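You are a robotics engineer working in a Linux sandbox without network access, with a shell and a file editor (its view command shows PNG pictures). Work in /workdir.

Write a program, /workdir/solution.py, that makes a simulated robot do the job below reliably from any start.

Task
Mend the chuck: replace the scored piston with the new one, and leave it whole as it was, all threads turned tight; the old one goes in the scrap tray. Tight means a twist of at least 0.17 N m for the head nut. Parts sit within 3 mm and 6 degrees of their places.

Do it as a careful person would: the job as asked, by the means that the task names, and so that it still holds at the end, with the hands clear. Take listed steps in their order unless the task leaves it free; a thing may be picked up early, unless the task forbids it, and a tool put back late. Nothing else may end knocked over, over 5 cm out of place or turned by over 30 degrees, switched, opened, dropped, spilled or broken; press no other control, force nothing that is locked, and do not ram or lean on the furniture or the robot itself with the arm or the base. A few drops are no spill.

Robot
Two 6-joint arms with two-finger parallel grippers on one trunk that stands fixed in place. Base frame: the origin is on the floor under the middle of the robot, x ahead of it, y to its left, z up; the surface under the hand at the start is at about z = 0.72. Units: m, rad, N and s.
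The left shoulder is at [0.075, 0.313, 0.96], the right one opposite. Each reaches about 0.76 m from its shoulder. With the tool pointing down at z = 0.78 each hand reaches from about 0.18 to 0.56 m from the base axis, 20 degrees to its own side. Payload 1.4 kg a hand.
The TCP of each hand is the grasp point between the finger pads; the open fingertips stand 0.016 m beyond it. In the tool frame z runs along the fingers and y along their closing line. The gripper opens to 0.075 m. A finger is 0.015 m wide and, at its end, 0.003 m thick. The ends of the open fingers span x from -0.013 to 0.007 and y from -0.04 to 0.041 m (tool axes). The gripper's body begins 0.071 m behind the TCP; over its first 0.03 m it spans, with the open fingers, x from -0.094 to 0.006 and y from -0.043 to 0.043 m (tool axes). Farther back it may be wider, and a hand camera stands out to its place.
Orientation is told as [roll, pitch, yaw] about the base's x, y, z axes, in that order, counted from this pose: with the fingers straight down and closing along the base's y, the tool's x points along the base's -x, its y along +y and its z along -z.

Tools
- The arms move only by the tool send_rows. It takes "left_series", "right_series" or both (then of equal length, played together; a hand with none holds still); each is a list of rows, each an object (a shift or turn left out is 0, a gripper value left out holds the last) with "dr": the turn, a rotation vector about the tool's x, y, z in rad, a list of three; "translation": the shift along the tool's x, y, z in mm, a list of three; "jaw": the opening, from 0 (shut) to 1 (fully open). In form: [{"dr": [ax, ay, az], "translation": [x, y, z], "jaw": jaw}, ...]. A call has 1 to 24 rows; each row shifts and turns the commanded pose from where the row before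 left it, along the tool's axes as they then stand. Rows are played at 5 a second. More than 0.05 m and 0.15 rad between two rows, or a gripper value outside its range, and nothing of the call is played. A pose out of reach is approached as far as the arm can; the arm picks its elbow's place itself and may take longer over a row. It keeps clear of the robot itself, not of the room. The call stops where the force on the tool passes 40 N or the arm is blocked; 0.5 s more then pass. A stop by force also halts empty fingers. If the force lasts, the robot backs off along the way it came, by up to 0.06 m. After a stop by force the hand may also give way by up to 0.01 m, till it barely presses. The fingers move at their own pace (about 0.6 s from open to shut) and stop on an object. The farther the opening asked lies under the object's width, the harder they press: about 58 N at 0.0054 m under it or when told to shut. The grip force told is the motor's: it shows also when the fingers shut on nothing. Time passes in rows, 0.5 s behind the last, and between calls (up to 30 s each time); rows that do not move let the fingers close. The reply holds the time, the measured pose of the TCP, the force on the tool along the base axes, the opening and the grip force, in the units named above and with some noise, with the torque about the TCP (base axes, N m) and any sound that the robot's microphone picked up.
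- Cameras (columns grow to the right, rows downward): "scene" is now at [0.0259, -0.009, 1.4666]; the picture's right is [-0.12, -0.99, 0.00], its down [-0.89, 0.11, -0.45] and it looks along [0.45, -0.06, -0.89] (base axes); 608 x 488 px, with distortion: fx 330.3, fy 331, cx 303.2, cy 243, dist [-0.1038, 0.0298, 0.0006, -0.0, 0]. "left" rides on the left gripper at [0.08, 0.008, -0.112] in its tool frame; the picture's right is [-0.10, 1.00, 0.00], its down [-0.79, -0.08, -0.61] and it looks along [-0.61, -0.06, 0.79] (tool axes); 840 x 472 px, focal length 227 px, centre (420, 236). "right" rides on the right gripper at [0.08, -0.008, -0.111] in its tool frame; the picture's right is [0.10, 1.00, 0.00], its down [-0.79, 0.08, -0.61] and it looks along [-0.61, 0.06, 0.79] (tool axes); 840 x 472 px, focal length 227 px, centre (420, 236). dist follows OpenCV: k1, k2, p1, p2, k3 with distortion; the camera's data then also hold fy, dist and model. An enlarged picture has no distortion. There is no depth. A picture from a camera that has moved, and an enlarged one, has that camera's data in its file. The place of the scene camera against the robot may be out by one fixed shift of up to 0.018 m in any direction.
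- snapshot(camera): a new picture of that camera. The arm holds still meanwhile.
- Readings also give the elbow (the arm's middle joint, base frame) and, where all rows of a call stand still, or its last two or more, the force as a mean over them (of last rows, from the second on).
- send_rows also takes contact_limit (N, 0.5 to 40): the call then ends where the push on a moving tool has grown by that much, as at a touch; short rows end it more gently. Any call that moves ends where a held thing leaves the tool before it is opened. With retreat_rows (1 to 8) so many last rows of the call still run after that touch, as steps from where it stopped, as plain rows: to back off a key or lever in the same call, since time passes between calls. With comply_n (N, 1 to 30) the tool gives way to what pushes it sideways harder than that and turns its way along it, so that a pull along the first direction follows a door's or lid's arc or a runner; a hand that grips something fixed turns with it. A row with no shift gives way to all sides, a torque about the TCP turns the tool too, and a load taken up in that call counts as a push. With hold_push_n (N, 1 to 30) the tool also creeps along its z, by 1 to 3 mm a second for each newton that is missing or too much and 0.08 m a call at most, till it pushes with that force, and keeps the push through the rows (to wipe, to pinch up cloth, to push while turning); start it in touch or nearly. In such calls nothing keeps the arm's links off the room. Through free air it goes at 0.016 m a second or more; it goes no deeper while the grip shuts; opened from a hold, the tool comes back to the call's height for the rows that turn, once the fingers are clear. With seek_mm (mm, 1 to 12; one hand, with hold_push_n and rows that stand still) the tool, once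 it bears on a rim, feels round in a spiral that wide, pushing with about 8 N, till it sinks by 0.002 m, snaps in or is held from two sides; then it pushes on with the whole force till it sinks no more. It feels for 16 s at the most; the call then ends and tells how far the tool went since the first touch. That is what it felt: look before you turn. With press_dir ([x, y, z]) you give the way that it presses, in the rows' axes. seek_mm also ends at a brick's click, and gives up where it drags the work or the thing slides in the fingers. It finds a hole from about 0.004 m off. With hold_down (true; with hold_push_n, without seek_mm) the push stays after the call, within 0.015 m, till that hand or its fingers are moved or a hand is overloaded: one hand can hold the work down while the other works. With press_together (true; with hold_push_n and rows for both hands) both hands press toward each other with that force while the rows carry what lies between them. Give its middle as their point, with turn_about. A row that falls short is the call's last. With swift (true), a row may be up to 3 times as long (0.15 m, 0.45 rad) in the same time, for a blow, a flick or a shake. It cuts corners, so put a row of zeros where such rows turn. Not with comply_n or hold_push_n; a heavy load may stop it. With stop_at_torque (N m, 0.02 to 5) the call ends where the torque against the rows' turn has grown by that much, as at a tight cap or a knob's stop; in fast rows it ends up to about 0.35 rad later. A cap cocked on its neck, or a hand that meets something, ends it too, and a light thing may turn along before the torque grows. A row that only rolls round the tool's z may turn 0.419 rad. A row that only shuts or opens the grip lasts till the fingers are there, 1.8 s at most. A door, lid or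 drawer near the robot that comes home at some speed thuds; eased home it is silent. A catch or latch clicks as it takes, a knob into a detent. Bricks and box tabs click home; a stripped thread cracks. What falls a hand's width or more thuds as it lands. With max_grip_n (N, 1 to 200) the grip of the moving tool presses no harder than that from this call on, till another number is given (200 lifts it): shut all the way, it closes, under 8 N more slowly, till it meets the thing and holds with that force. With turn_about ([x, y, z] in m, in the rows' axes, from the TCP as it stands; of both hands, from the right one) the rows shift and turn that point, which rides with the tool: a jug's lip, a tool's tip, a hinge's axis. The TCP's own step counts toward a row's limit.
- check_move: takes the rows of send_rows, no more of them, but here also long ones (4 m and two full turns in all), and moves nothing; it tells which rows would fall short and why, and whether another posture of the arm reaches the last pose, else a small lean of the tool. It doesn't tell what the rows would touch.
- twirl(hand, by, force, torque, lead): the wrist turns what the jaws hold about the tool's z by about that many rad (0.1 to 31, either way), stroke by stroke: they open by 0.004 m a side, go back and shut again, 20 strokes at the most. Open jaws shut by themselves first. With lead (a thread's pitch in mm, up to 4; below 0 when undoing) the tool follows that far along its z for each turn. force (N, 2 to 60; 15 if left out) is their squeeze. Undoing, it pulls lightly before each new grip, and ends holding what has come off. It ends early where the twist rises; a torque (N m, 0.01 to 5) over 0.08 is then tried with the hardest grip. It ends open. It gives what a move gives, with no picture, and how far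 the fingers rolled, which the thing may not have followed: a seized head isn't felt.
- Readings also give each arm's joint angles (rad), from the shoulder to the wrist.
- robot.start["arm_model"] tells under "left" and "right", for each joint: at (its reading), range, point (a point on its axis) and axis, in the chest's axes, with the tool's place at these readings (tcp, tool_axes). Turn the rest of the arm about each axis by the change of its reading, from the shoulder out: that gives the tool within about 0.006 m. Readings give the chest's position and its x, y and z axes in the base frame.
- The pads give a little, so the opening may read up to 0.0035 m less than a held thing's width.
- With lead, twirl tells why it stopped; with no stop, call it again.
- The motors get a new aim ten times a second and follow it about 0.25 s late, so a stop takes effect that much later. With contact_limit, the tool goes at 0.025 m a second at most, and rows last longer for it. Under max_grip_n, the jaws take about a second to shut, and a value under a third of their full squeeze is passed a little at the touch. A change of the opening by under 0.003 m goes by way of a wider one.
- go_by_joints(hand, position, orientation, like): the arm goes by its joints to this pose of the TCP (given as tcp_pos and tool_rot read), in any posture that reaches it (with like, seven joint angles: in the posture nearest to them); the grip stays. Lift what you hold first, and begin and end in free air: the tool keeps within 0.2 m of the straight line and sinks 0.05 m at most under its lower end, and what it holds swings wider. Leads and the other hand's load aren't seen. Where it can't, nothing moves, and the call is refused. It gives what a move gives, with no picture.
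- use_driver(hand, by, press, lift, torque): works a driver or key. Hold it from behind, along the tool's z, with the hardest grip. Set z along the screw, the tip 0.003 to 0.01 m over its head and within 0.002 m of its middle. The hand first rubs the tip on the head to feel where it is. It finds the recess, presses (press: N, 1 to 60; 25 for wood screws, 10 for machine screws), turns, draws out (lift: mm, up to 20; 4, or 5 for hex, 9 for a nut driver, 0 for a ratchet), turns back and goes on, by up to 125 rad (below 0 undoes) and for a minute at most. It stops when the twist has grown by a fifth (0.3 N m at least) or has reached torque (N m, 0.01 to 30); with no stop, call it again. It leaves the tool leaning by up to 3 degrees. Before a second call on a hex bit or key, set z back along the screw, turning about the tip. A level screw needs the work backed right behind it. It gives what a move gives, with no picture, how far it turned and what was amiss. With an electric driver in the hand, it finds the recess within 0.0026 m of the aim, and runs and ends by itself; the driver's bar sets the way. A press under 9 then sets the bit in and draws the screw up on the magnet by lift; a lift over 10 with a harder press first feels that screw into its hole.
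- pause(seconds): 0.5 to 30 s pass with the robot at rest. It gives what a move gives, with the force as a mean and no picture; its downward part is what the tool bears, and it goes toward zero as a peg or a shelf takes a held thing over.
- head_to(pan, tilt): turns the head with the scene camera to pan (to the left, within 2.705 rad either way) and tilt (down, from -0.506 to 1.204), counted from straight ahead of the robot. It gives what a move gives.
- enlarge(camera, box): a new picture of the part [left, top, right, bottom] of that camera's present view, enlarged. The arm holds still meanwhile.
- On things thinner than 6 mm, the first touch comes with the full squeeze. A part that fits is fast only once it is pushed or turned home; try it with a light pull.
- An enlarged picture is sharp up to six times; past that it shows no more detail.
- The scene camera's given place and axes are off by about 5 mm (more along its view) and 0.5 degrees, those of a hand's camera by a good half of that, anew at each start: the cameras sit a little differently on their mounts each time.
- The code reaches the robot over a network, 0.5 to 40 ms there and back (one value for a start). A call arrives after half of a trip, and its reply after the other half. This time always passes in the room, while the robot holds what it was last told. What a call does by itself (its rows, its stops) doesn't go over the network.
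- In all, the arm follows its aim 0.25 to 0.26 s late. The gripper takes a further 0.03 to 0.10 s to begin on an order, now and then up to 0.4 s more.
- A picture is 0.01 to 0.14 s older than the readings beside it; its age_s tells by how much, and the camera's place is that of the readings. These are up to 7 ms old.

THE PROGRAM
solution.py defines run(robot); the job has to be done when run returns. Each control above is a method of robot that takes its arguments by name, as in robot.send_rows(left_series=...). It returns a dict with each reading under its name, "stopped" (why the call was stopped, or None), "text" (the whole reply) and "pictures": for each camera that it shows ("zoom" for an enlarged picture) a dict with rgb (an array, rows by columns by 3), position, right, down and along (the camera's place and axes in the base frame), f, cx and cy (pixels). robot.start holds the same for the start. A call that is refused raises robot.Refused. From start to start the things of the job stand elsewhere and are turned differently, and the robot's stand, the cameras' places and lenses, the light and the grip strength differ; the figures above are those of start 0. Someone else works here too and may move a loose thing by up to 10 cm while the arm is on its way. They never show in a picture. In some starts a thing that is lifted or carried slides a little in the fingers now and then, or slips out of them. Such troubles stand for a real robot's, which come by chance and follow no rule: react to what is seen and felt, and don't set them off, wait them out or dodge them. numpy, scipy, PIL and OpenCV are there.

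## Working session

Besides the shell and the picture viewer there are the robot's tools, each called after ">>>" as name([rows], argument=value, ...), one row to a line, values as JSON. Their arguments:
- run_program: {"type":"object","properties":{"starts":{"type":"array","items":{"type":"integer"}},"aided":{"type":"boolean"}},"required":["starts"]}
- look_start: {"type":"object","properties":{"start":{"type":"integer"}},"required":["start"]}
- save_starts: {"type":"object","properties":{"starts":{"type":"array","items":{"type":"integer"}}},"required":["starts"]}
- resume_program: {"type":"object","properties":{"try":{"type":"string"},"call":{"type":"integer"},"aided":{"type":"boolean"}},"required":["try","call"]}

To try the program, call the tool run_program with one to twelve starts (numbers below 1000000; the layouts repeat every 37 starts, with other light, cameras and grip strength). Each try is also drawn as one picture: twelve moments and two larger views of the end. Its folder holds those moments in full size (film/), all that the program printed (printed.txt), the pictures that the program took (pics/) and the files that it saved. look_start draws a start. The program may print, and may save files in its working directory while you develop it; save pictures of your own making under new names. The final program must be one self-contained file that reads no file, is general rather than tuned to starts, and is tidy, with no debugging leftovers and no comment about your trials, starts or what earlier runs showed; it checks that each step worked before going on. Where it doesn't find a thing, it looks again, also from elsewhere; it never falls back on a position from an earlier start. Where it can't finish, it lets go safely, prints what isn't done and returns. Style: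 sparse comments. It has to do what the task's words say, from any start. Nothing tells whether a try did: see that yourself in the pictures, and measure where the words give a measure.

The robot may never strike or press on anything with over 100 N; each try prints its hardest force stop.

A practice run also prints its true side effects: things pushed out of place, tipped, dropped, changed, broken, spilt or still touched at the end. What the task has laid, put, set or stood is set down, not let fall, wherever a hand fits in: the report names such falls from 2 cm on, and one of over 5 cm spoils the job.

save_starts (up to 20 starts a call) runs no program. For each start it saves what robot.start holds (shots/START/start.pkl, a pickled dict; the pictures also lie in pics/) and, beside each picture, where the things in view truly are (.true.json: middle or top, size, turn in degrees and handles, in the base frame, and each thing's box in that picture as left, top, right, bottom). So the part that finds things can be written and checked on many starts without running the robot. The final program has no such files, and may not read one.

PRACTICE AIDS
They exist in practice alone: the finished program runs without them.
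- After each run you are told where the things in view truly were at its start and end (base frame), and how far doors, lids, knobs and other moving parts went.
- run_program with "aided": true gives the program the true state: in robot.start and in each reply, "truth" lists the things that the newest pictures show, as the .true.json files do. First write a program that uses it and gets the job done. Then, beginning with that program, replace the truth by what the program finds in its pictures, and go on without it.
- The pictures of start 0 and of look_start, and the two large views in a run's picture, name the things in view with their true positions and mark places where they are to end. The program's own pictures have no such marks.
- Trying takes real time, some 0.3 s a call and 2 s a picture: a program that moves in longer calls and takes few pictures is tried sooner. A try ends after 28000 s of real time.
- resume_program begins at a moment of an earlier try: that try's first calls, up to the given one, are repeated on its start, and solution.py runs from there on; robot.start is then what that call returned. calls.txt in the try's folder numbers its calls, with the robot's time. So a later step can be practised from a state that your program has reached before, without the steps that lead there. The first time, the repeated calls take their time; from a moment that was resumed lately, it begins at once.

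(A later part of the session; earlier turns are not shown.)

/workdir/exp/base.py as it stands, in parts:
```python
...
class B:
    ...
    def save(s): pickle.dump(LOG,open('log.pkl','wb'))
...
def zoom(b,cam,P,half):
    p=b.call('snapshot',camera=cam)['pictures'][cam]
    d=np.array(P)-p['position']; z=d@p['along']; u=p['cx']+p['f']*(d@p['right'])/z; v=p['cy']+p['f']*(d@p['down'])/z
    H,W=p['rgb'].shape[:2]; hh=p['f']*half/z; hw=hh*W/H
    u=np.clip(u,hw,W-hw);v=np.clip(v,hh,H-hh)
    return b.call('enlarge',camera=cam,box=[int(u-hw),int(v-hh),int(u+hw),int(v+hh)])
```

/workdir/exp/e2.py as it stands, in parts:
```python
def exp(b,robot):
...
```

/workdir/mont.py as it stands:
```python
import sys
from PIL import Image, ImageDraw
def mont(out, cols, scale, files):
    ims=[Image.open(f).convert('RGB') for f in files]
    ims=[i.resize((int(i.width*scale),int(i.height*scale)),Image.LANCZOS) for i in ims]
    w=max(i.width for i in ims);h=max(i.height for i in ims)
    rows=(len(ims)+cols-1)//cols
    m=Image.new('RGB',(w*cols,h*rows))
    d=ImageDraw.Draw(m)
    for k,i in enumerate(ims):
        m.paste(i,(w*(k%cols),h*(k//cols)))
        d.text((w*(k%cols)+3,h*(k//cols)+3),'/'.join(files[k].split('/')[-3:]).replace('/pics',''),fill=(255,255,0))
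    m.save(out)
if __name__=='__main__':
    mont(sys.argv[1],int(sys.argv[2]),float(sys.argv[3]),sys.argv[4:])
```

>>> run_program(starts=[0], aided=true)

```text
start 0: the program ran to its end; ended at 34 s after 34 calls; force stops 0; side effects: none; picture: runs/005_start0/film.png
truly, at the start (base frame, m): new piston middle [0.276, -0.257, 0.742], turned -57.0 degrees; head gasket middle [0.435, 0.178, 0.788], turned -90.0 degrees; jaw head middle [0.435, 0.178, 0.808], turned -90.0 degrees; head nut middle [0.435, 0.223, 0.826], turned -90.0 degrees; head nut middle [0.435, 0.133, 0.826], turned -90.0 degrees; scrap tray top [0.453, -0.068, 0.724], turned 18.0 degrees; scrap tray middle [0.453, -0.068, 0.732], turned 18.0 degrees; blue piston tray middle [0.365, -0.272, 0.725], turned -90.0 degrees; spray bottle middle [0.55, 0.6, 1.035], turned -20.0 degrees; sponge middle [0.47, 0.77, 0.916]; leaflet middle [0.661, -0.014, 0.853], turned -91.0 degrees
truly, at the end (base frame, m): new piston middle [0.276, -0.257, 0.742], turned -57.0 degrees; head gasket middle [0.435, 0.178, 0.788], turned -90.0 degrees; jaw head middle [0.435, 0.178, 0.808], turned -90.0 degrees; head nut middle [0.435, 0.223, 0.826], turned -90.0 degrees; head nut middle [0.435, 0.133, 0.826], turned -90.0 degrees; scrap tray top [0.453, -0.068, 0.724], turned 18.0 degrees; blue piston tray middle [0.365, -0.272, 0.725], turned -90.0 degrees; scrap tray middle [0.453, -0.068, 0.732], turned 18.0 degrees; leaflet middle [0.661, -0.014, 0.853], turned -91.0 degrees
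5  t 6.0 p [308.7  61.4 860.1] err [-1.3  1.4  0.1] [-0.12  0.63  0.12] F [-0.6, 1.5, 0.1] M [-0.04, 0.06, 0.03] w 0.075 0.0 None
7  t 7.5 p [309.2  61.  860. ] err [-0.8  1.   0. ] [-0.17  0.4   0.12] F [0.5, 1.4, 0.1] M [-0.02, 0.03, 0.0] w 0.045 0.0 None
9  t 9.1 p [309.4  61.3 859.8] err [-0.6  1.3 -0.2] [ 0.11  0.23 -0.  ] F [-0.4, -0.2, -0.1] M [0.0, 0.01, -0.07] w 0.0229 0.1 None
11  t 10.6 p [309.8  61.4 860.1] err [-0.2  1.4  0.1] [-0.    0.23  0.06] F [-1.4, 2.2, 1.0] M [0.03, 0.0, -0.01] w 0.004 0.0 None
15  t 17.3 p [ 311.4 -115.1  840.5] err [ 1.4 -0.1  0.5] [-0.11 -0.2  -0.22] F [6.0, 2.8, -0.9] M [-0.13, -0.01, 0.06] w 0.075 0.1 None
```

```bash
cd /workdir; ls runs/005*/pics/*zoom.png;  python3 mont.py pics/a.png 3 0.8 $(ls runs/005*/pics/*zoom.png)
```

```text
runs/005_start0/pics/002_zoom.png
runs/005_start0/pics/007_zoom.png
runs/005_start0/pics/009_zoom.png
runs/005_start0/pics/011_zoom.png
runs/005_start0/pics/013_zoom.png
runs/005_start0/pics/019_zoom.png
runs/005_start0/pics/021_zoom.png
runs/005_start0/pics/025_zoom.png
runs/005_start0/pics/028_zoom.png
runs/005_start0/pics/035_zoom.png
runs/005_start0/pics/039_zoom.png
```

View /workdir/pics/a.png

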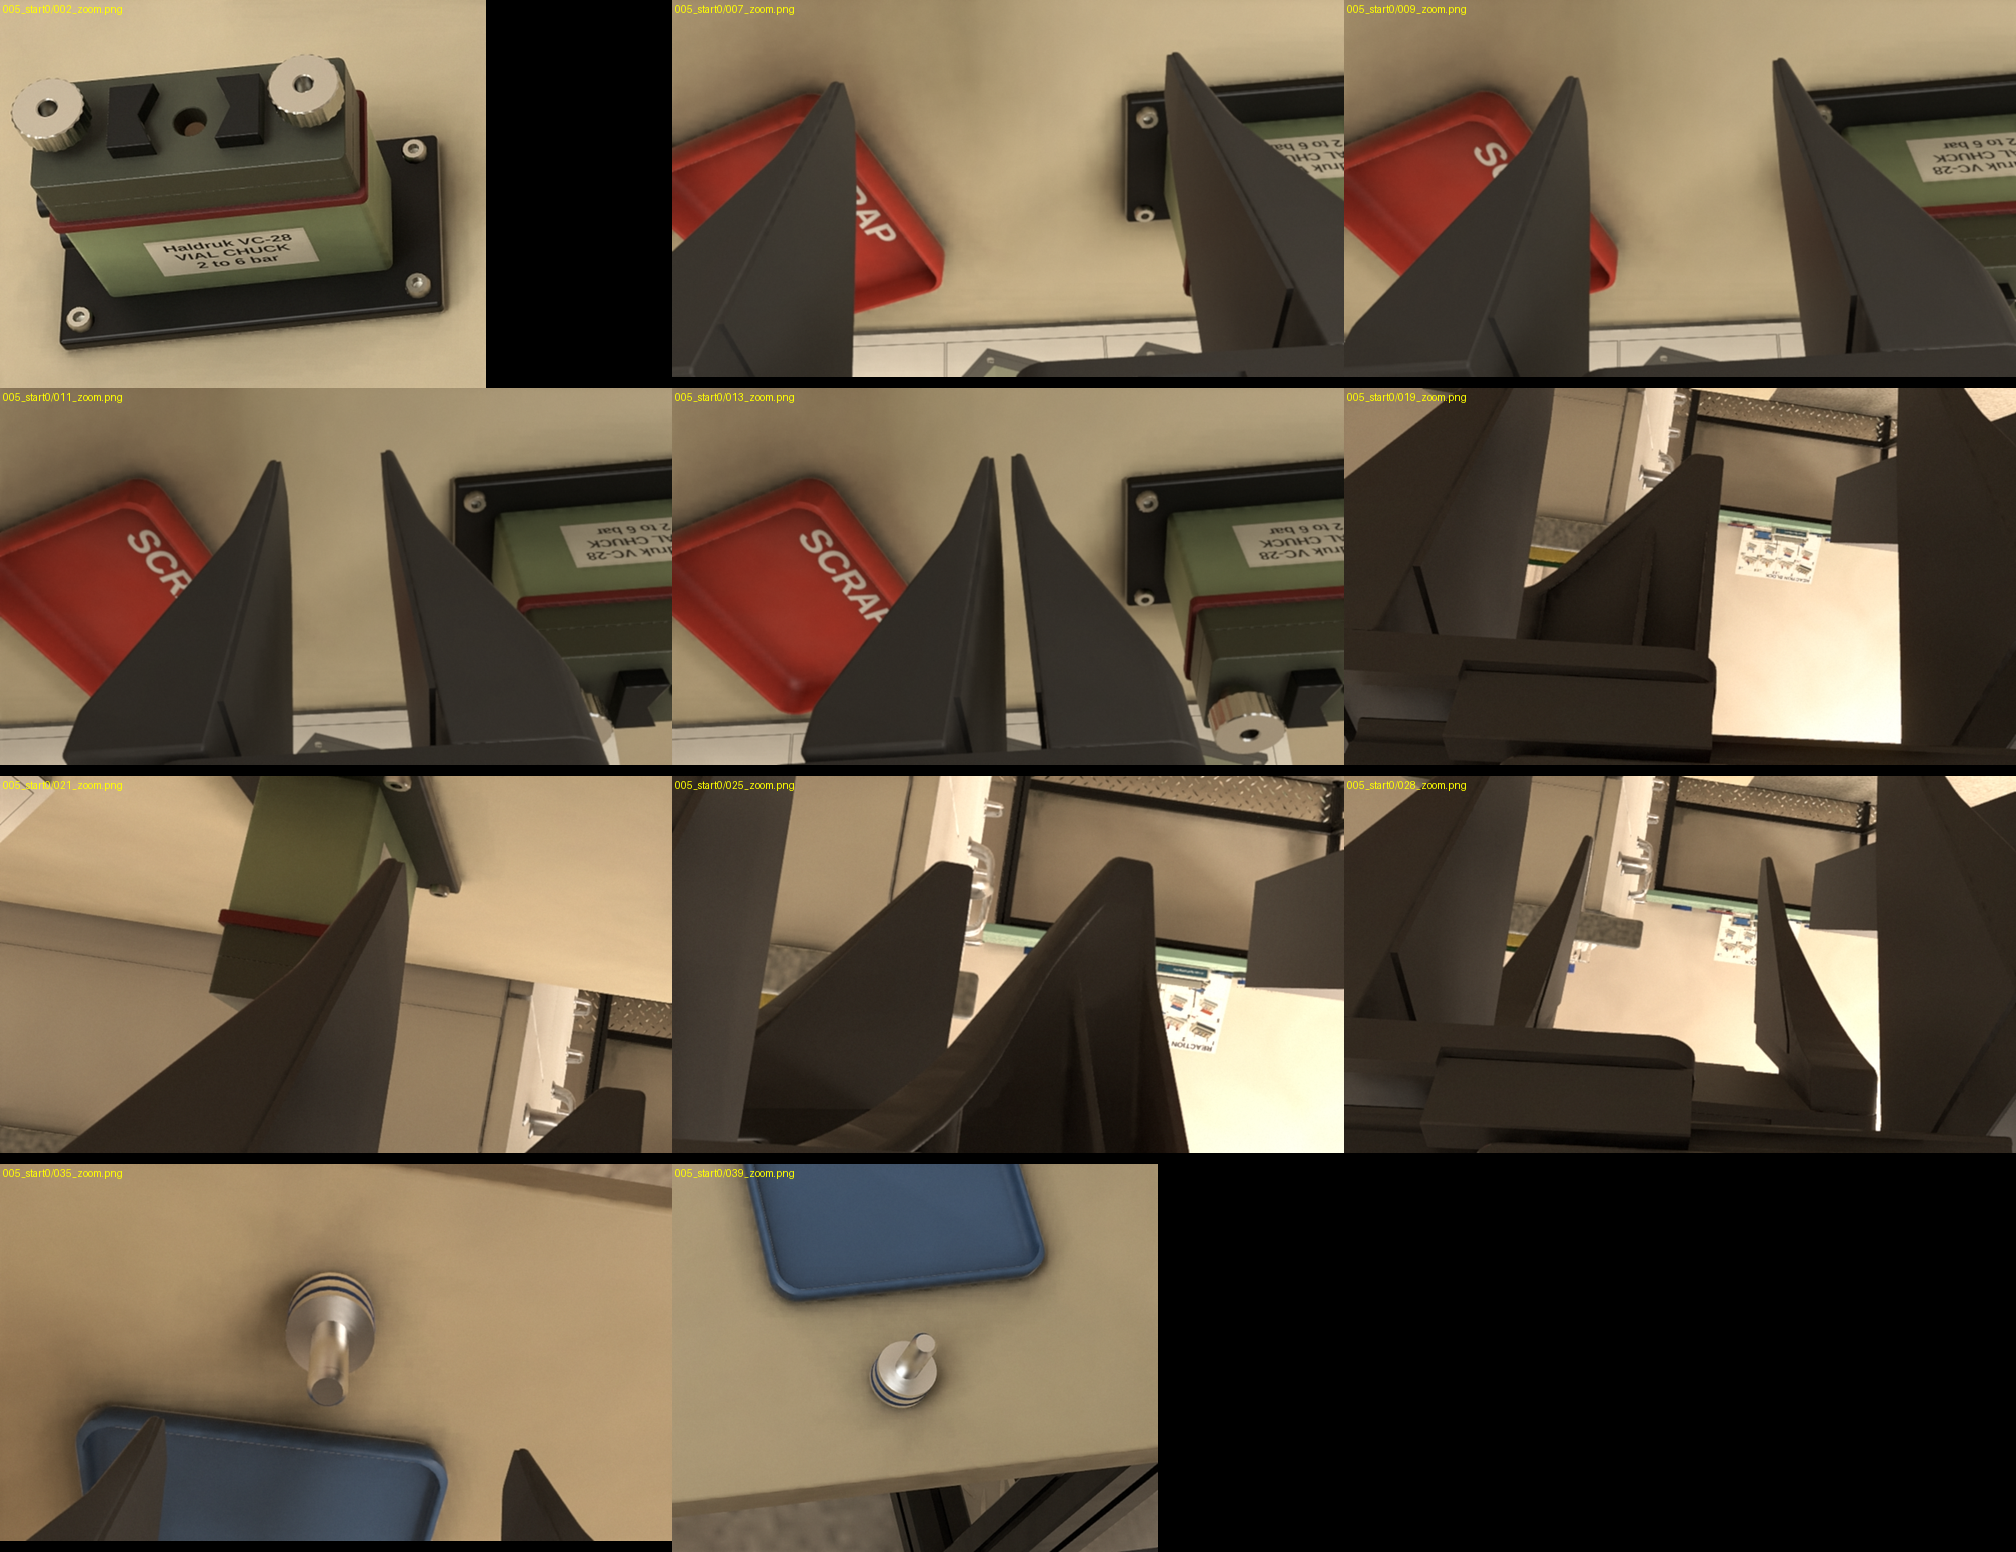

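```bash
cd /workdir; mkdir -p src; python3 - <<'E'
import pickle
for s in range(37):
    d=pickle.load(open(f'shots/{s}/start.pkl','rb'))
    p=d['pictures']
    if s<8 or 'dist' in p['left'] or p['scene'].get('model')!='radial': print(s,p['scene']['f'],p['scene'].get('model'),p['scene']['rgb'].shape,p['scene']['position'],[(p[c]['f'],p[c]['cx'],'dist' in p[c],p[c]['rgb'].shape) for c in('left','right')],d['head pan, tilt'],d['chest position'])
E
cat > src/a_geom.py <<'E'
import cv2
import numpy as np
from scipy.spatial.transform import Rotation

# Lengths are in mm and poses are 4x4 matrices; the robot's metres are converted at its calls.
DOWN = np.diag([-1.0, 1.0, -1.0])
UP = np.array([0.0, 0.0, 1.0])
DEG = np.pi / 180


def rot(vector):
    return cv2.Rodrigues(np.array(vector, float))[0]


def rotvec(matrix):
    return Rotation.from_matrix(matrix).as_rotvec()


def pose(position=(0, 0, 0), axes=None):
    T = np.eye(4)
    T[:3, 3] = position
    if axes is not None:
        T[:3, :3] = axes
    return T


def upright(position, yaw=0.0):
    return pose(position, rot(UP * yaw))


def inv(T):
    return pose(-T[:3, :3].T @ T[:3, 3], T[:3, :3].T)


def apply(T, points):
    return np.asarray(points, float) @ T[:3, :3].T + T[:3, 3]


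def nudged(T, step):
    """T shifted by step[:3] and turned about its own origin by step[3:], in the outer axes."""
    return pose(T[:3, 3] + step[:3], rot(step[3:]) @ T[:3, :3])


def gap(A, B):
    """The step that nudges B to A."""
    return np.r_[A[:3, 3] - B[:3, 3], rotvec(A[:3, :3] @ B[:3, :3].T)]


def raised(T, height):
    return pose(T[:3, 3] + UP * height, T[:3, :3])


def norm(v):
    return np.linalg.norm(v, axis=-1)


def wrap(angle, period=2 * np.pi):
    return (angle + period / 2) % period - period / 2


def yaw_of(T):
    return np.arctan2(T[1, 0], T[0, 0])


def tilt_of(T):
    return np.arccos(np.clip(T[2, 2], -1, 1))
E
cat > src/b_vision.py <<'E'
# ---------------------------------------------------------------- shapes and their edges

def tone(rgb):
    """Log brightness and two log colour ratios: steps in these ignore exposure and colour cast."""
    mix = np.array([[0.3, 0.5, 0.2], [2.0, -2.0, 0.0], [1.0, 1.0, -2.0]], np.float32)
    return np.log(np.asarray(rgb, np.float32) + 14) @ mix.T


class Solid:
    """A convex upright prism: the corners of a polygon (or one point), rounded off by a radius."""

    def __init__(self, stuff, corners, radius, z0, z1, rims=(0, 1), spacing=None):
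        self.stuff, self.radius, self.z = stuff, radius, (z0, z1)
        self.corners = np.array(corners, float).reshape(-1, 2)
        self.round = len(self.corners) == 1
        spacing = spacing or (1.6 if self.round else 3.0)
        if self.round:
            a = np.linspace(0, 2 * np.pi, max(10, int(6.3 * radius / spacing)), endpoint=False)
            out = np.c_[np.cos(a), np.sin(a)]
            outline = self.corners + radius * out
        else:
            outline, out, facets = [], [], []
            for p, q in zip(self.corners, np.roll(self.corners, -1, 0)):
                n = max(1, int(norm(q - p) / spacing))
                side = np.array([q[1] - p[1], p[0] - q[0]]) / norm(q - p)
                outline += [p + (q - p) * (k + 0.5) / n + radius * side for k in range(n)]
                out += [side] * n
                facets.append(side)
            if radius:
                facets += [(np.cos(a), np.sin(a)) for a in np.radians([30, 60, 120, 150, 210, 240, 300, 330])]
            outline, out, self.facets = np.array(outline), np.array(out), np.array(facets)
            self.offsets = (self.facets @ self.corners.T).max(1) + radius
        along = np.c_[-out[:, 1], out[:, 0], np.zeros(len(out))]
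        self.points = np.vstack([np.zeros((0, 3))] + [np.c_[outline, np.full(len(out), self.z[k])] for k in rims])
        self.along = np.tile(along, (len(rims), 1))
        n = int((z1 - z0) / spacing)
        self.levels = z0 + (z1 - z0) * (np.arange(n) + 0.5) / max(n, 1)

    def edges(self, eye):
        d = self.corners - eye[:2]
        if not len(self.levels) or norm(d).min() <= self.radius + 0.1:
            return self.points, self.along
        middle = np.arctan2(*d.mean(0)[::-1])
        bearing = middle + wrap(np.arctan2(d[:, 1], d[:, 0]) - middle)
        points = [self.points]
        for sign in (1, -1):
            graze = bearing + sign * np.arcsin(self.radius / norm(d))
            k = np.argmax(sign * graze)
            xy = self.corners[k] + sign * self.radius * np.array([-np.sin(graze[k]), np.cos(graze[k])])
            points.append(np.c_[np.tile(xy, (len(self.levels), 1)), self.levels])
        return np.vstack(points), np.vstack([self.along, np.tile(UP, (2 * len(self.levels), 1))])

    def hit(self, eye, rays):
        """Depth at which each ray enters (inf for a miss), and whether it does so through the side."""
        with np.errstate(divide='ignore', invalid='ignore'):
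            ta, tb = (self.z[0] - eye[2]) / rays[:, 2], (self.z[1] - eye[2]) / rays[:, 2]
            if self.round:
                o, d = eye[:2] - self.corners[0], rays[:, :2]
                a, b = (d * d).sum(1), d @ o
                root = np.sqrt(b * b - a * (o @ o - self.radius ** 2))
                enter, leave = (-b - root) / a, (-b + root) / a
            else:
                rate = rays[:, :2] @ self.facets.T
                t = (self.offsets - self.facets @ eye[:2]) / rate
                enter, leave = np.where(rate < 0, t, -np.inf).max(1), np.where(rate >= 0, t, np.inf).min(1)
            flat = np.minimum(ta, tb)
            first = np.maximum(enter, flat)
            inside = (first < np.minimum(leave, np.maximum(ta, tb))) & (first > 0)
        return np.where(inside, first, np.inf), enter > flat


def disc(stuff, diameter, z0, z1, at=(0, 0), **more):
    return Solid(stuff, [at], diameter / 2, z0, z1, **more)


def slab(stuff, length, width, radius, z0, z1, at=(0, 0), **more):
    corners = np.array([(1, 1), (-1, 1), (-1, -1), (1, -1)]) * (length / 2 - radius, width / 2 - radius)
    return Solid(stuff, corners + at, radius, z0, z1, **more)


def hole(diameter, z, at=(0, 0), stuff='hole'):
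    return disc(stuff, diameter, z - 0.03, z + 0.03, at, rims=(1,), spacing=1.2)


class Shot:
    """A picture without distortion; T is the camera's pose in the frame that things are told in."""

    def __init__(self, picture, T=None):
        self.rgb = np.asarray(picture['rgb'], np.uint8)
        self.f, self.centre = float(picture['f']), np.array([picture['cx'], picture['cy']]) - 0.5
        self.T = camera_pose(picture) if T is None else T
        self.size = np.array(self.rgb.shape[1::-1])
        self.tone = tone(cv2.GaussianBlur(self.rgb.astype(np.float32), (0, 0), 0.7))
        self.hidden = np.zeros(self.rgb.shape[:2], np.uint8)

    def project(self, points):
        p = apply(inv(self.T), points)
        return self.centre + self.f * p[..., :2] / np.maximum(p[..., 2:], 1.0)

    def rays(self, pixels):
        flat = (np.asarray(pixels, float) - self.centre) / self.f
        return np.concatenate([flat, np.ones(flat.shape[:-1] + (1,))], -1) @ self.T[:3, :3].T

    def on_level(self, pixels, z):
        rays = self.rays(pixels)
        return self.T[:3, 3] + rays * (z - self.T[2, 3]) / rays[..., 2:]

    def shows(self, pixels, border=4):
        inside = np.all((pixels > border) & (pixels < self.size - 1 - border), -1)
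        at = np.clip(np.nan_to_num(pixels), 0, self.size - 1).astype(int)
        return inside & (self.hidden[at[..., 1], at[..., 0]] == 0)


def camera_pose(picture):
    axes = Rotation.from_matrix(np.array([picture['right'], picture['down'], picture['along']], float).T)
    return pose(np.array(picture['position']) * 1000, axes.as_matrix())


def sample(image, pixels):
    pixels = np.ascontiguousarray(pixels, np.float32)
    return cv2.remap(image, pixels, None, cv2.INTER_LINEAR, borderMode=cv2.BORDER_REPLICATE)


def cast(shot, bodies, pixels):
    """For each pixel the depth, a number for the face that it shows, and that face's row of LOOKS."""
    rays = shot.rays(pixels)
    depth = np.full(len(rays), np.inf)
    face, look = np.full(len(rays), -2), np.zeros(len(rays), int)
    count = 0
    for solids, T in bodies:
        eye, local = apply(inv(T), shot.T[:3, 3]), rays @ T[:3, :3]
        for solid in solids:
            t, side = solid.hit(eye, local)
            nearer = t < depth
            depth[nearer] = t[nearer]
            face[nearer] = 2 * count + side[nearer]
            look[nearer] = 2 * STUFF_ROW[solid.stuff] + side[nearer]
            count += 1
    return depth, face, look


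class Outline:
    """The edge points of a body that a shot should show, each with the step in tone expected across it."""

    def __init__(self, shot, solids, T, others=()):
        eye = apply(inv(T), shot.T[:3, 3])
        found = [solid.edges(eye) for solid in solids]
        points, along = np.vstack([e[0] for e in found]), np.vstack([e[1] for e in found])
        owner = np.repeat(np.arange(len(solids)), [len(e[0]) for e in found])
        pixels = shot.project(apply(T, points))
        tangent = shot.project(apply(T, points + 0.1 * along)) - pixels
        depth = apply(inv(shot.T) @ T, points)[:, 2]
        scale = shot.f / np.maximum(depth, 1.0)
        keep = shot.shows(pixels) & (depth > 20) & (norm(tangent) > 0.025 * scale)
        normal = tangent[:, ::-1] * (1, -1) / np.maximum(norm(tangent), 1e-9)[:, None]
        points, owner, pixels, normal, depth, scale = (v[keep] for v in (points, owner, pixels, normal, depth, scale))
        aside = normal * np.maximum(0.4 * scale, 1.5)[:, None]
        deep, face, look = (v.reshape(2, -1) for v in cast(shot, [(solids, T), *others], np.vstack([pixels + aside, pixels - aside])))
        own = face // 2 == owner
        keep = (face[0] != face[1]) & np.any(own & (abs(deep - depth) < 5), 0) & np.all(own | (deep > depth - 2.5), 0)
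        self.points, self.owner, self.pixels, self.normal = points[keep], owner[keep], pixels[keep], normal[keep]
        self.look = look[:, keep]
        plus, minus = LOOKS[self.look[0]], LOOKS[self.look[1]]
        self.step = plus[:, :3] - minus[:, :3]
        self.spread = np.sqrt(plus[:, 3:] ** 2 + minus[:, 3:] ** 2 + (0.35 * self.step) ** 2)

    def likeness(self, steps, faint=0.09):
        """How well measured steps (points x places x 3) suit each edge point, from 0 to 1."""
        power = (steps * steps).sum(-1)
        misfit = (((steps - 0.85 * self.step[:, None]) / self.spread[:, None]) ** 2).sum(-1)
        return power ** 2 / (power ** 2 + faint ** 4) / (1 + misfit / 5) ** 2

    def candidates(self, shot, reach):
        """Offsets along each normal at which the picture has an edge, and their likeness."""
        t = np.arange(-reach - 4, reach + 5)
        line = self.pixels[:, None] + t[None, :, None] * self.normal[:, None]
        tangent = (self.normal[:, ::-1] * (1, -1))[:, None]
        profile = sum(sample(shot.tone, line + k * tangent) for k in (-1.5, 0, 1.5)) / 3
        slope = norm(profile[:, 4:-2] - profile[:, 2:-4])
        steps = (profile[:, 6:-2] + profile[:, 7:-1] - profile[:, 2:-6] - profile[:, 1:-7]) / 2
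        left, mid, right = slope[:, :-2], slope[:, 1:-1], slope[:, 2:]
        peak = (mid > left) & (mid >= right) & shot.shows(line[:, 4:-4])
        offset = t[4:-4] + np.where(peak, 0.5 * (left - right) / np.minimum(left - 2 * mid + right, -1e-6), 0)
        return offset, self.likeness(steps) * peak * mid ** 2 / (mid ** 2 + 0.035 ** 2)

    def scan(self, shot, reach, stride):
        """Mean likeness for each shift of the whole outline on a grid: the shifts and their scores."""
        grid = np.arange(-(reach // stride), reach // stride + 1) * stride
        shifts = np.stack(np.meshgrid(grid, grid), -1).reshape(-1, 2).astype(np.float32)
        shifts = shifts[norm(shifts) <= reach]
        soft = cv2.GaussianBlur(shot.tone, (0, 0), 0.4 * stride)
        at = self.pixels.astype(np.float32)[:, None] + shifts
        aside = (self.normal * (1.5 + 0.5 * stride)).astype(np.float32)[:, None]
        return shifts, self.likeness(sample(soft, at + aside) - sample(soft, at - aside)).mean(0)


def stiffness(shift, turn):
    """Information matrix of a pose known to within these mm and degrees (one value or one per axis)."""
    return np.diag(1 / np.r_[np.ones(3) * shift, np.ones(3) * turn * DEG] ** 2)


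class Fit:
    """Pose T of a body, drawn from a guess onto the edges in one or more shots."""

    def __init__(self, shots, solids, guess, prior, others=(), search=0.0, slack=1.5):
        self.T, self.score, self.count, self.info = guess, 0.0, 0, np.zeros((6, 6))
        scale = [s.f / max(apply(inv(s.T), guess[:3, 3])[2], 50.0) for s in shots]
        if search:
            self.slide(shots[0], Outline(shots[0], solids, guess, others), search * scale[0], prior)
        for wide in (slack, slack / 2.5, 0.0):
            self.outlines = [Outline(s, solids, self.T, others) for s in shots]
            self.count = sum(len(o.points) for o in self.outlines)
            if self.count < 12:
                self.score = 0.0
                return
            seen = [(s, o, max(wide * k, 1.3)) for s, o, k in zip(shots, self.outlines, scale) if len(o.points)]
            found = [o.candidates(s, int(2.5 * blur + 2)) for s, o, blur in seen]
            for shrink in (1, 1, 0.85, 0.7, 0.6, 0.6):
                self.info, pull, total = np.zeros((6, 6)), np.zeros(6), 0.0
                for (s, o, blur), (offset, like) in zip(seen, found):
                    J, moved = self.linear(s, o)
                    miss = offset - moved[:, None]
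                    w = like * np.exp(-0.5 * (miss / max(blur * shrink, 1.1)) ** 2)
                    o.miss = (w * miss).sum(1) / (w.sum(1) + 1e-9)
                    o.weight = w.sum(1) / (w.sum(1) + 0.15)
                    self.info += J.T @ (J * o.weight[:, None]) / blur ** 2
                    pull += J.T @ (o.weight * o.miss) / blur ** 2
                    total += o.weight.sum()
                self.T = nudged(self.T, np.linalg.solve(self.info + prior, pull + prior @ gap(guess, self.T)))
            self.score = total / self.count

    def linear(self, shot, outline):
        """How far each edge point moves along its normal for a nudge of the body, and how far it has."""
        world = apply(self.T, outline.points)
        p = apply(inv(shot.T), world)
        n = outline.normal
        g = np.c_[n, -(n * p[:, :2]).sum(1) / p[:, 2]] * (shot.f / p[:, 2:]) @ shot.T[:3, :3].T
        return np.c_[g, np.cross(world - self.T[:3, 3], g)], ((shot.project(world) - outline.pixels) * n).sum(1)

    def slide(self, shot, outline, reach, prior):
        if len(outline.points) >= 12:
            shifts, scores = outline.scan(shot, reach, max(2, int(reach / 14)))
            best = shifts[np.argmax(scores * (1 - 0.15 * (norm(shifts) / reach) ** 2))]
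            J = self.linear(shot, outline)[0][:, :3]
            step = np.linalg.solve(J.T @ J / len(J) + prior[:3, :3], J.T @ (outline.normal @ best) / len(J))
            self.T = nudged(self.T, np.r_[step, 0, 0, 0])
E
cat > dev.py <<'E'
import json,glob,pickle,sys
from PIL import Image
def load(path):
    p=json.load(open(path[:-4]+'.json')); p['rgb']=np.array(Image.open(path).convert('RGB')); return p
def draw(shot,outl,k=1,crop=None):
    im=cv2.resize(shot.rgb,None,fx=k,fy=k,interpolation=cv2.INTER_CUBIC)
    for o in outl:
        w=getattr(o,'weight',np.ones(len(o.pixels)))
        for p,a in zip(o.pixels,w):
            cv2.circle(im,tuple((((p+.5)*k-.5)*16).astype(int)),12,(0,255,0) if a>.5 else (255,255,0) if a>.25 else (255,0,255),-1,cv2.LINE_AA,4)
    if crop:
        P=np.vstack([o.pixels for o in outl]); a=np.maximum(P.min(0)-crop,0)*k;b=(P.max(0)+crop)*k
        im=im[int(a[1]):int(b[1]),int(a[0]):int(b[0])]
    return im
def sheet(ims,out,cols=2):
    w=max(i.shape[1] for i in ims);h=max(i.shape[0] for i in ims)
    m=np.zeros((h*((len(ims)+cols-1)//cols),w*cols,3),np.uint8)
    for k,i in enumerate(ims): m[h*(k//cols):h*(k//cols)+i.shape[0],w*(k%cols):w*(k%cols)+i.shape[1]]=i
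    Image.fromarray(m).save(out)
np.set_printoptions(precision=2,suppress=True,linewidth=170)
E
cat > t1.py <<'E'
for f in ['src/a_geom.py','src/b_vision.py','dev.py']: exec(open(f).read())
s=Shot(load('runs/005_start0/pics/002_zoom.png'))
im=cv2.resize(s.rgb,None,fx=2.5,fy=2.5,interpolation=cv2.INTER_CUBIC); Image.fromarray(im).save('pics/a.png')
E
python3 t1.py
```

```text
0 330.3 radial (488, 608, 3) [ 0.0259 -0.009   1.4666] [(227.2, 420.0, False, (472, 840, 3)), (227.2, 420.0, False, (472, 840, 3))] [-0.124, 1.105] [0.0, 0.0002, 0.96]
1 251.6 radial (488, 608, 3) [ 0.0212 -0.0375  1.4704] [(227.2, 420.0, False, (472, 840, 3)), (227.2, 420.0, False, (472, 840, 3))] [-0.51, 1.054] [-0.0001, 0.0, 0.96]
2 250.6 radial (488, 608, 3) [0.0311 0.0048 1.4708] [(227.2, 420.0, False, (472, 840, 3)), (227.2, 420.0, False, (472, 840, 3))] [0.061, 1.049] [-0.0001, -0.0, 0.96]
3 255.8 radial (488, 608, 3) [ 0.0287 -0.0068  1.4687] [(227.2, 420.0, False, (472, 840, 3)), (227.2, 420.0, False, (472, 840, 3))] [-0.091, 1.077] [0.0001, -0.0, 0.9599]
4 337.8 radial (488, 608, 3) [ 0.0266 -0.0037  1.4668] [(227.2, 420.0, False, (472, 840, 3)), (227.2, 420.0, False, (472, 840, 3))] [-0.051, 1.101] [0.0, -0.0001, 0.96]
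5 286.8 radial (488, 608, 3) [0.0332 0.0207 1.4752] [(227.2, 420.0, False, (472, 840, 3)), (227.2, 420.0, False, (472, 840, 3))] [0.255, 0.993] [-0.0, -0.0, 0.96]
6 339.5 radial (488, 608, 3) [0.0405 0.0195 1.4827] [(227.2, 420.0, False, (472, 840, 3)), (227.2, 420.0, False, (472, 840, 3))] [0.222, 0.904] [-0.0001, -0.0, 0.96]
7 298.2 radial (488, 608, 3) [0.0288 0.0036 1.4686] [(227.2, 420.0, False, (472, 840, 3)), (227.2, 420.0, False, (472, 840, 3))] [0.047, 1.077] [0.0002, -0.0001, 0.9599]
```

View /workdir/pics/a.png

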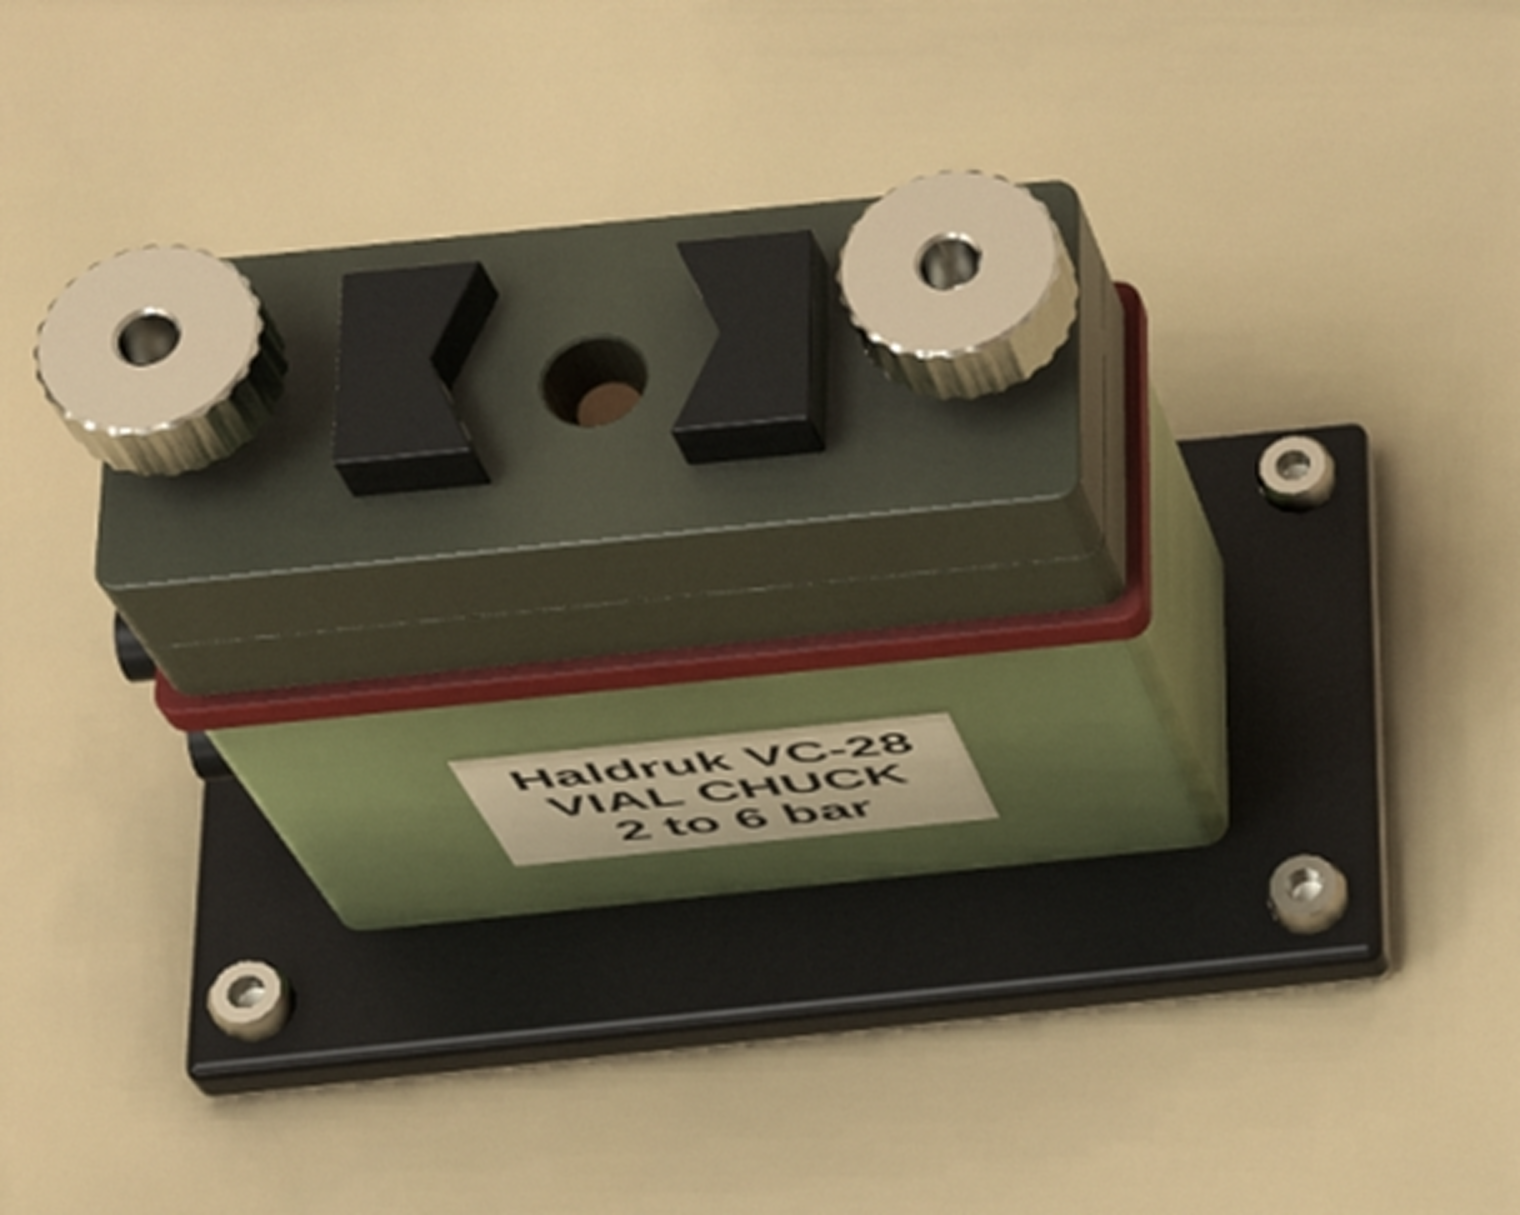

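```bash
cd /workdir; cat > t1.py <<'E'
for f in ['src/a_geom.py','src/b_vision.py','dev.py']: exec(open(f).read())
s=Shot(load('runs/005_start0/pics/002_zoom.png'))
C=upright([435,178,720],-np.pi/2); s.T=inv(C)@s.T
px=lambda u,v:np.array([(u+.5)/2.5-.5,(v+.5)/2.5-.5])
a=s.on_level(px(148,338),115);b=s.on_level(px(948,260),115); print(a,b)
s.T[:2,3]-=(a+b)[:2]/2
for n,u,v,z in [('plate',1366,424,8),('plate',1378,948,8),('plate',186,1070,8),('plateb',206,1096,0),('bolt',1294,463,13),('bolt',1303,882,13),('bolt',247,990,13),('bolt edge',1326,463,13),('jaw',343,275,105),('jaw',480,262,105),('jaw',431,359,105),('jaw',472,451,105),('jaw',334,464,105),('jaw',811,231,105),('jaw',719,333,105),('jaw',674,432,105),('hole',541,385,97),('hole',648,378,97),('bodyb',800,886,8),('bodyb',1226,700,8),('nut',36,350,115),('nuthole',116,340,115),('rod',609,405,90),('rod',640,402,90)]:
    print(n,s.on_level(px(u,v),z))
for u,v in [(448,761),(948,712),(999,816),(514,867)]:
    r=s.rays(px(u,v)); print(s.T[:3,3]+r*(-22.2-s.T[1,3])/r[1])
r=s.rays(px(966,399)); print(s.T[:3,3]+r*(-12.5-s.T[1,3])/r[1])
for n,u,v in [('table',700,100),('plate',800,950),('body',1050,750),('label',530,840),('gasket',700,672),('head top',600,480),('head side',600,570),('jaw',380,400),('nut top',900,300),('nut side',950,380),('hole',570,370),('rod',610,405)]: print(n,s.rgb[int(v/2.5),int(u/2.5)])
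s=Shot(load('runs/005_start0/pics/035_zoom.png'))
im=cv2.resize(s.rgb[110:330,320:520],None,fx=4,fy=4,interpolation=cv2.INTER_CUBIC)
s=Shot(load('runs/005_start0/pics/013_zoom.png'))
im2=cv2.resize(s.rgb[350:472,640:800],None,fx=5,fy=5,interpolation=cv2.INTER_CUBIC)
sheet([im,im2],'pics/a.png')
E
python3 t1.py
```

```text
[-58.37   9.89 115.  ] [ 35.04   9.05 115.  ]
plate [77.55 36.79  8.  ]
plate [ 76.54 -43.2    8.  ]
plate [-77.36 -41.61   8.  ]
plateb [-77.56 -41.64   0.  ]
bolt [68.51 28.79 13.  ]
bolt [ 67.96 -34.9   13.  ]
bolt [-68.24 -33.58  13.  ]
bolt edge [72.8  28.25 13.  ]
jaw [-27.83  13.11 105.  ]
jaw [-11.55  12.92 105.  ]
jaw [-16.93  -0.11 105.  ]
jaw [-11.68 -13.56 105.  ]
jaw [-27.82 -13.33 105.  ]
jaw [ 27.92  12.39 105.  ]
jaw [ 17.11  -0.73 105.  ]
jaw [ 12.   -13.91 105.  ]
hole [-6.34 -0.24 97.  ]
hole [ 6.44 -0.85 97.  ]
bodyb [  1.4  -24.65   8.  ]
bodyb [57.62 -3.76  8.  ]
nut [-59.68   0.39 115.  ]
nuthole [-50.43   0.61 115.  ]
rod [-0.27  0.38 90.  ]
rod [ 3.46  0.34 90.  ]
[-32.29 -22.2   46.96]
[ 29.83 -22.2   45.55]
[ 29.45 -22.2   16.66]
[-33.05 -22.2   17.3 ]
[ 45.95 -12.5  103.2 ]
table [211 192 151]
plate [30 29 25]
body [95 98 66]
label [161 149 125]
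gasket [88 35 27]
head top [85 83 67]
head side [64 59 42]
jaw [45 43 38]
nut top [194 178 152]
nut side [90 81 60]
hole [15 12  6]
rod [83 61 41]
```

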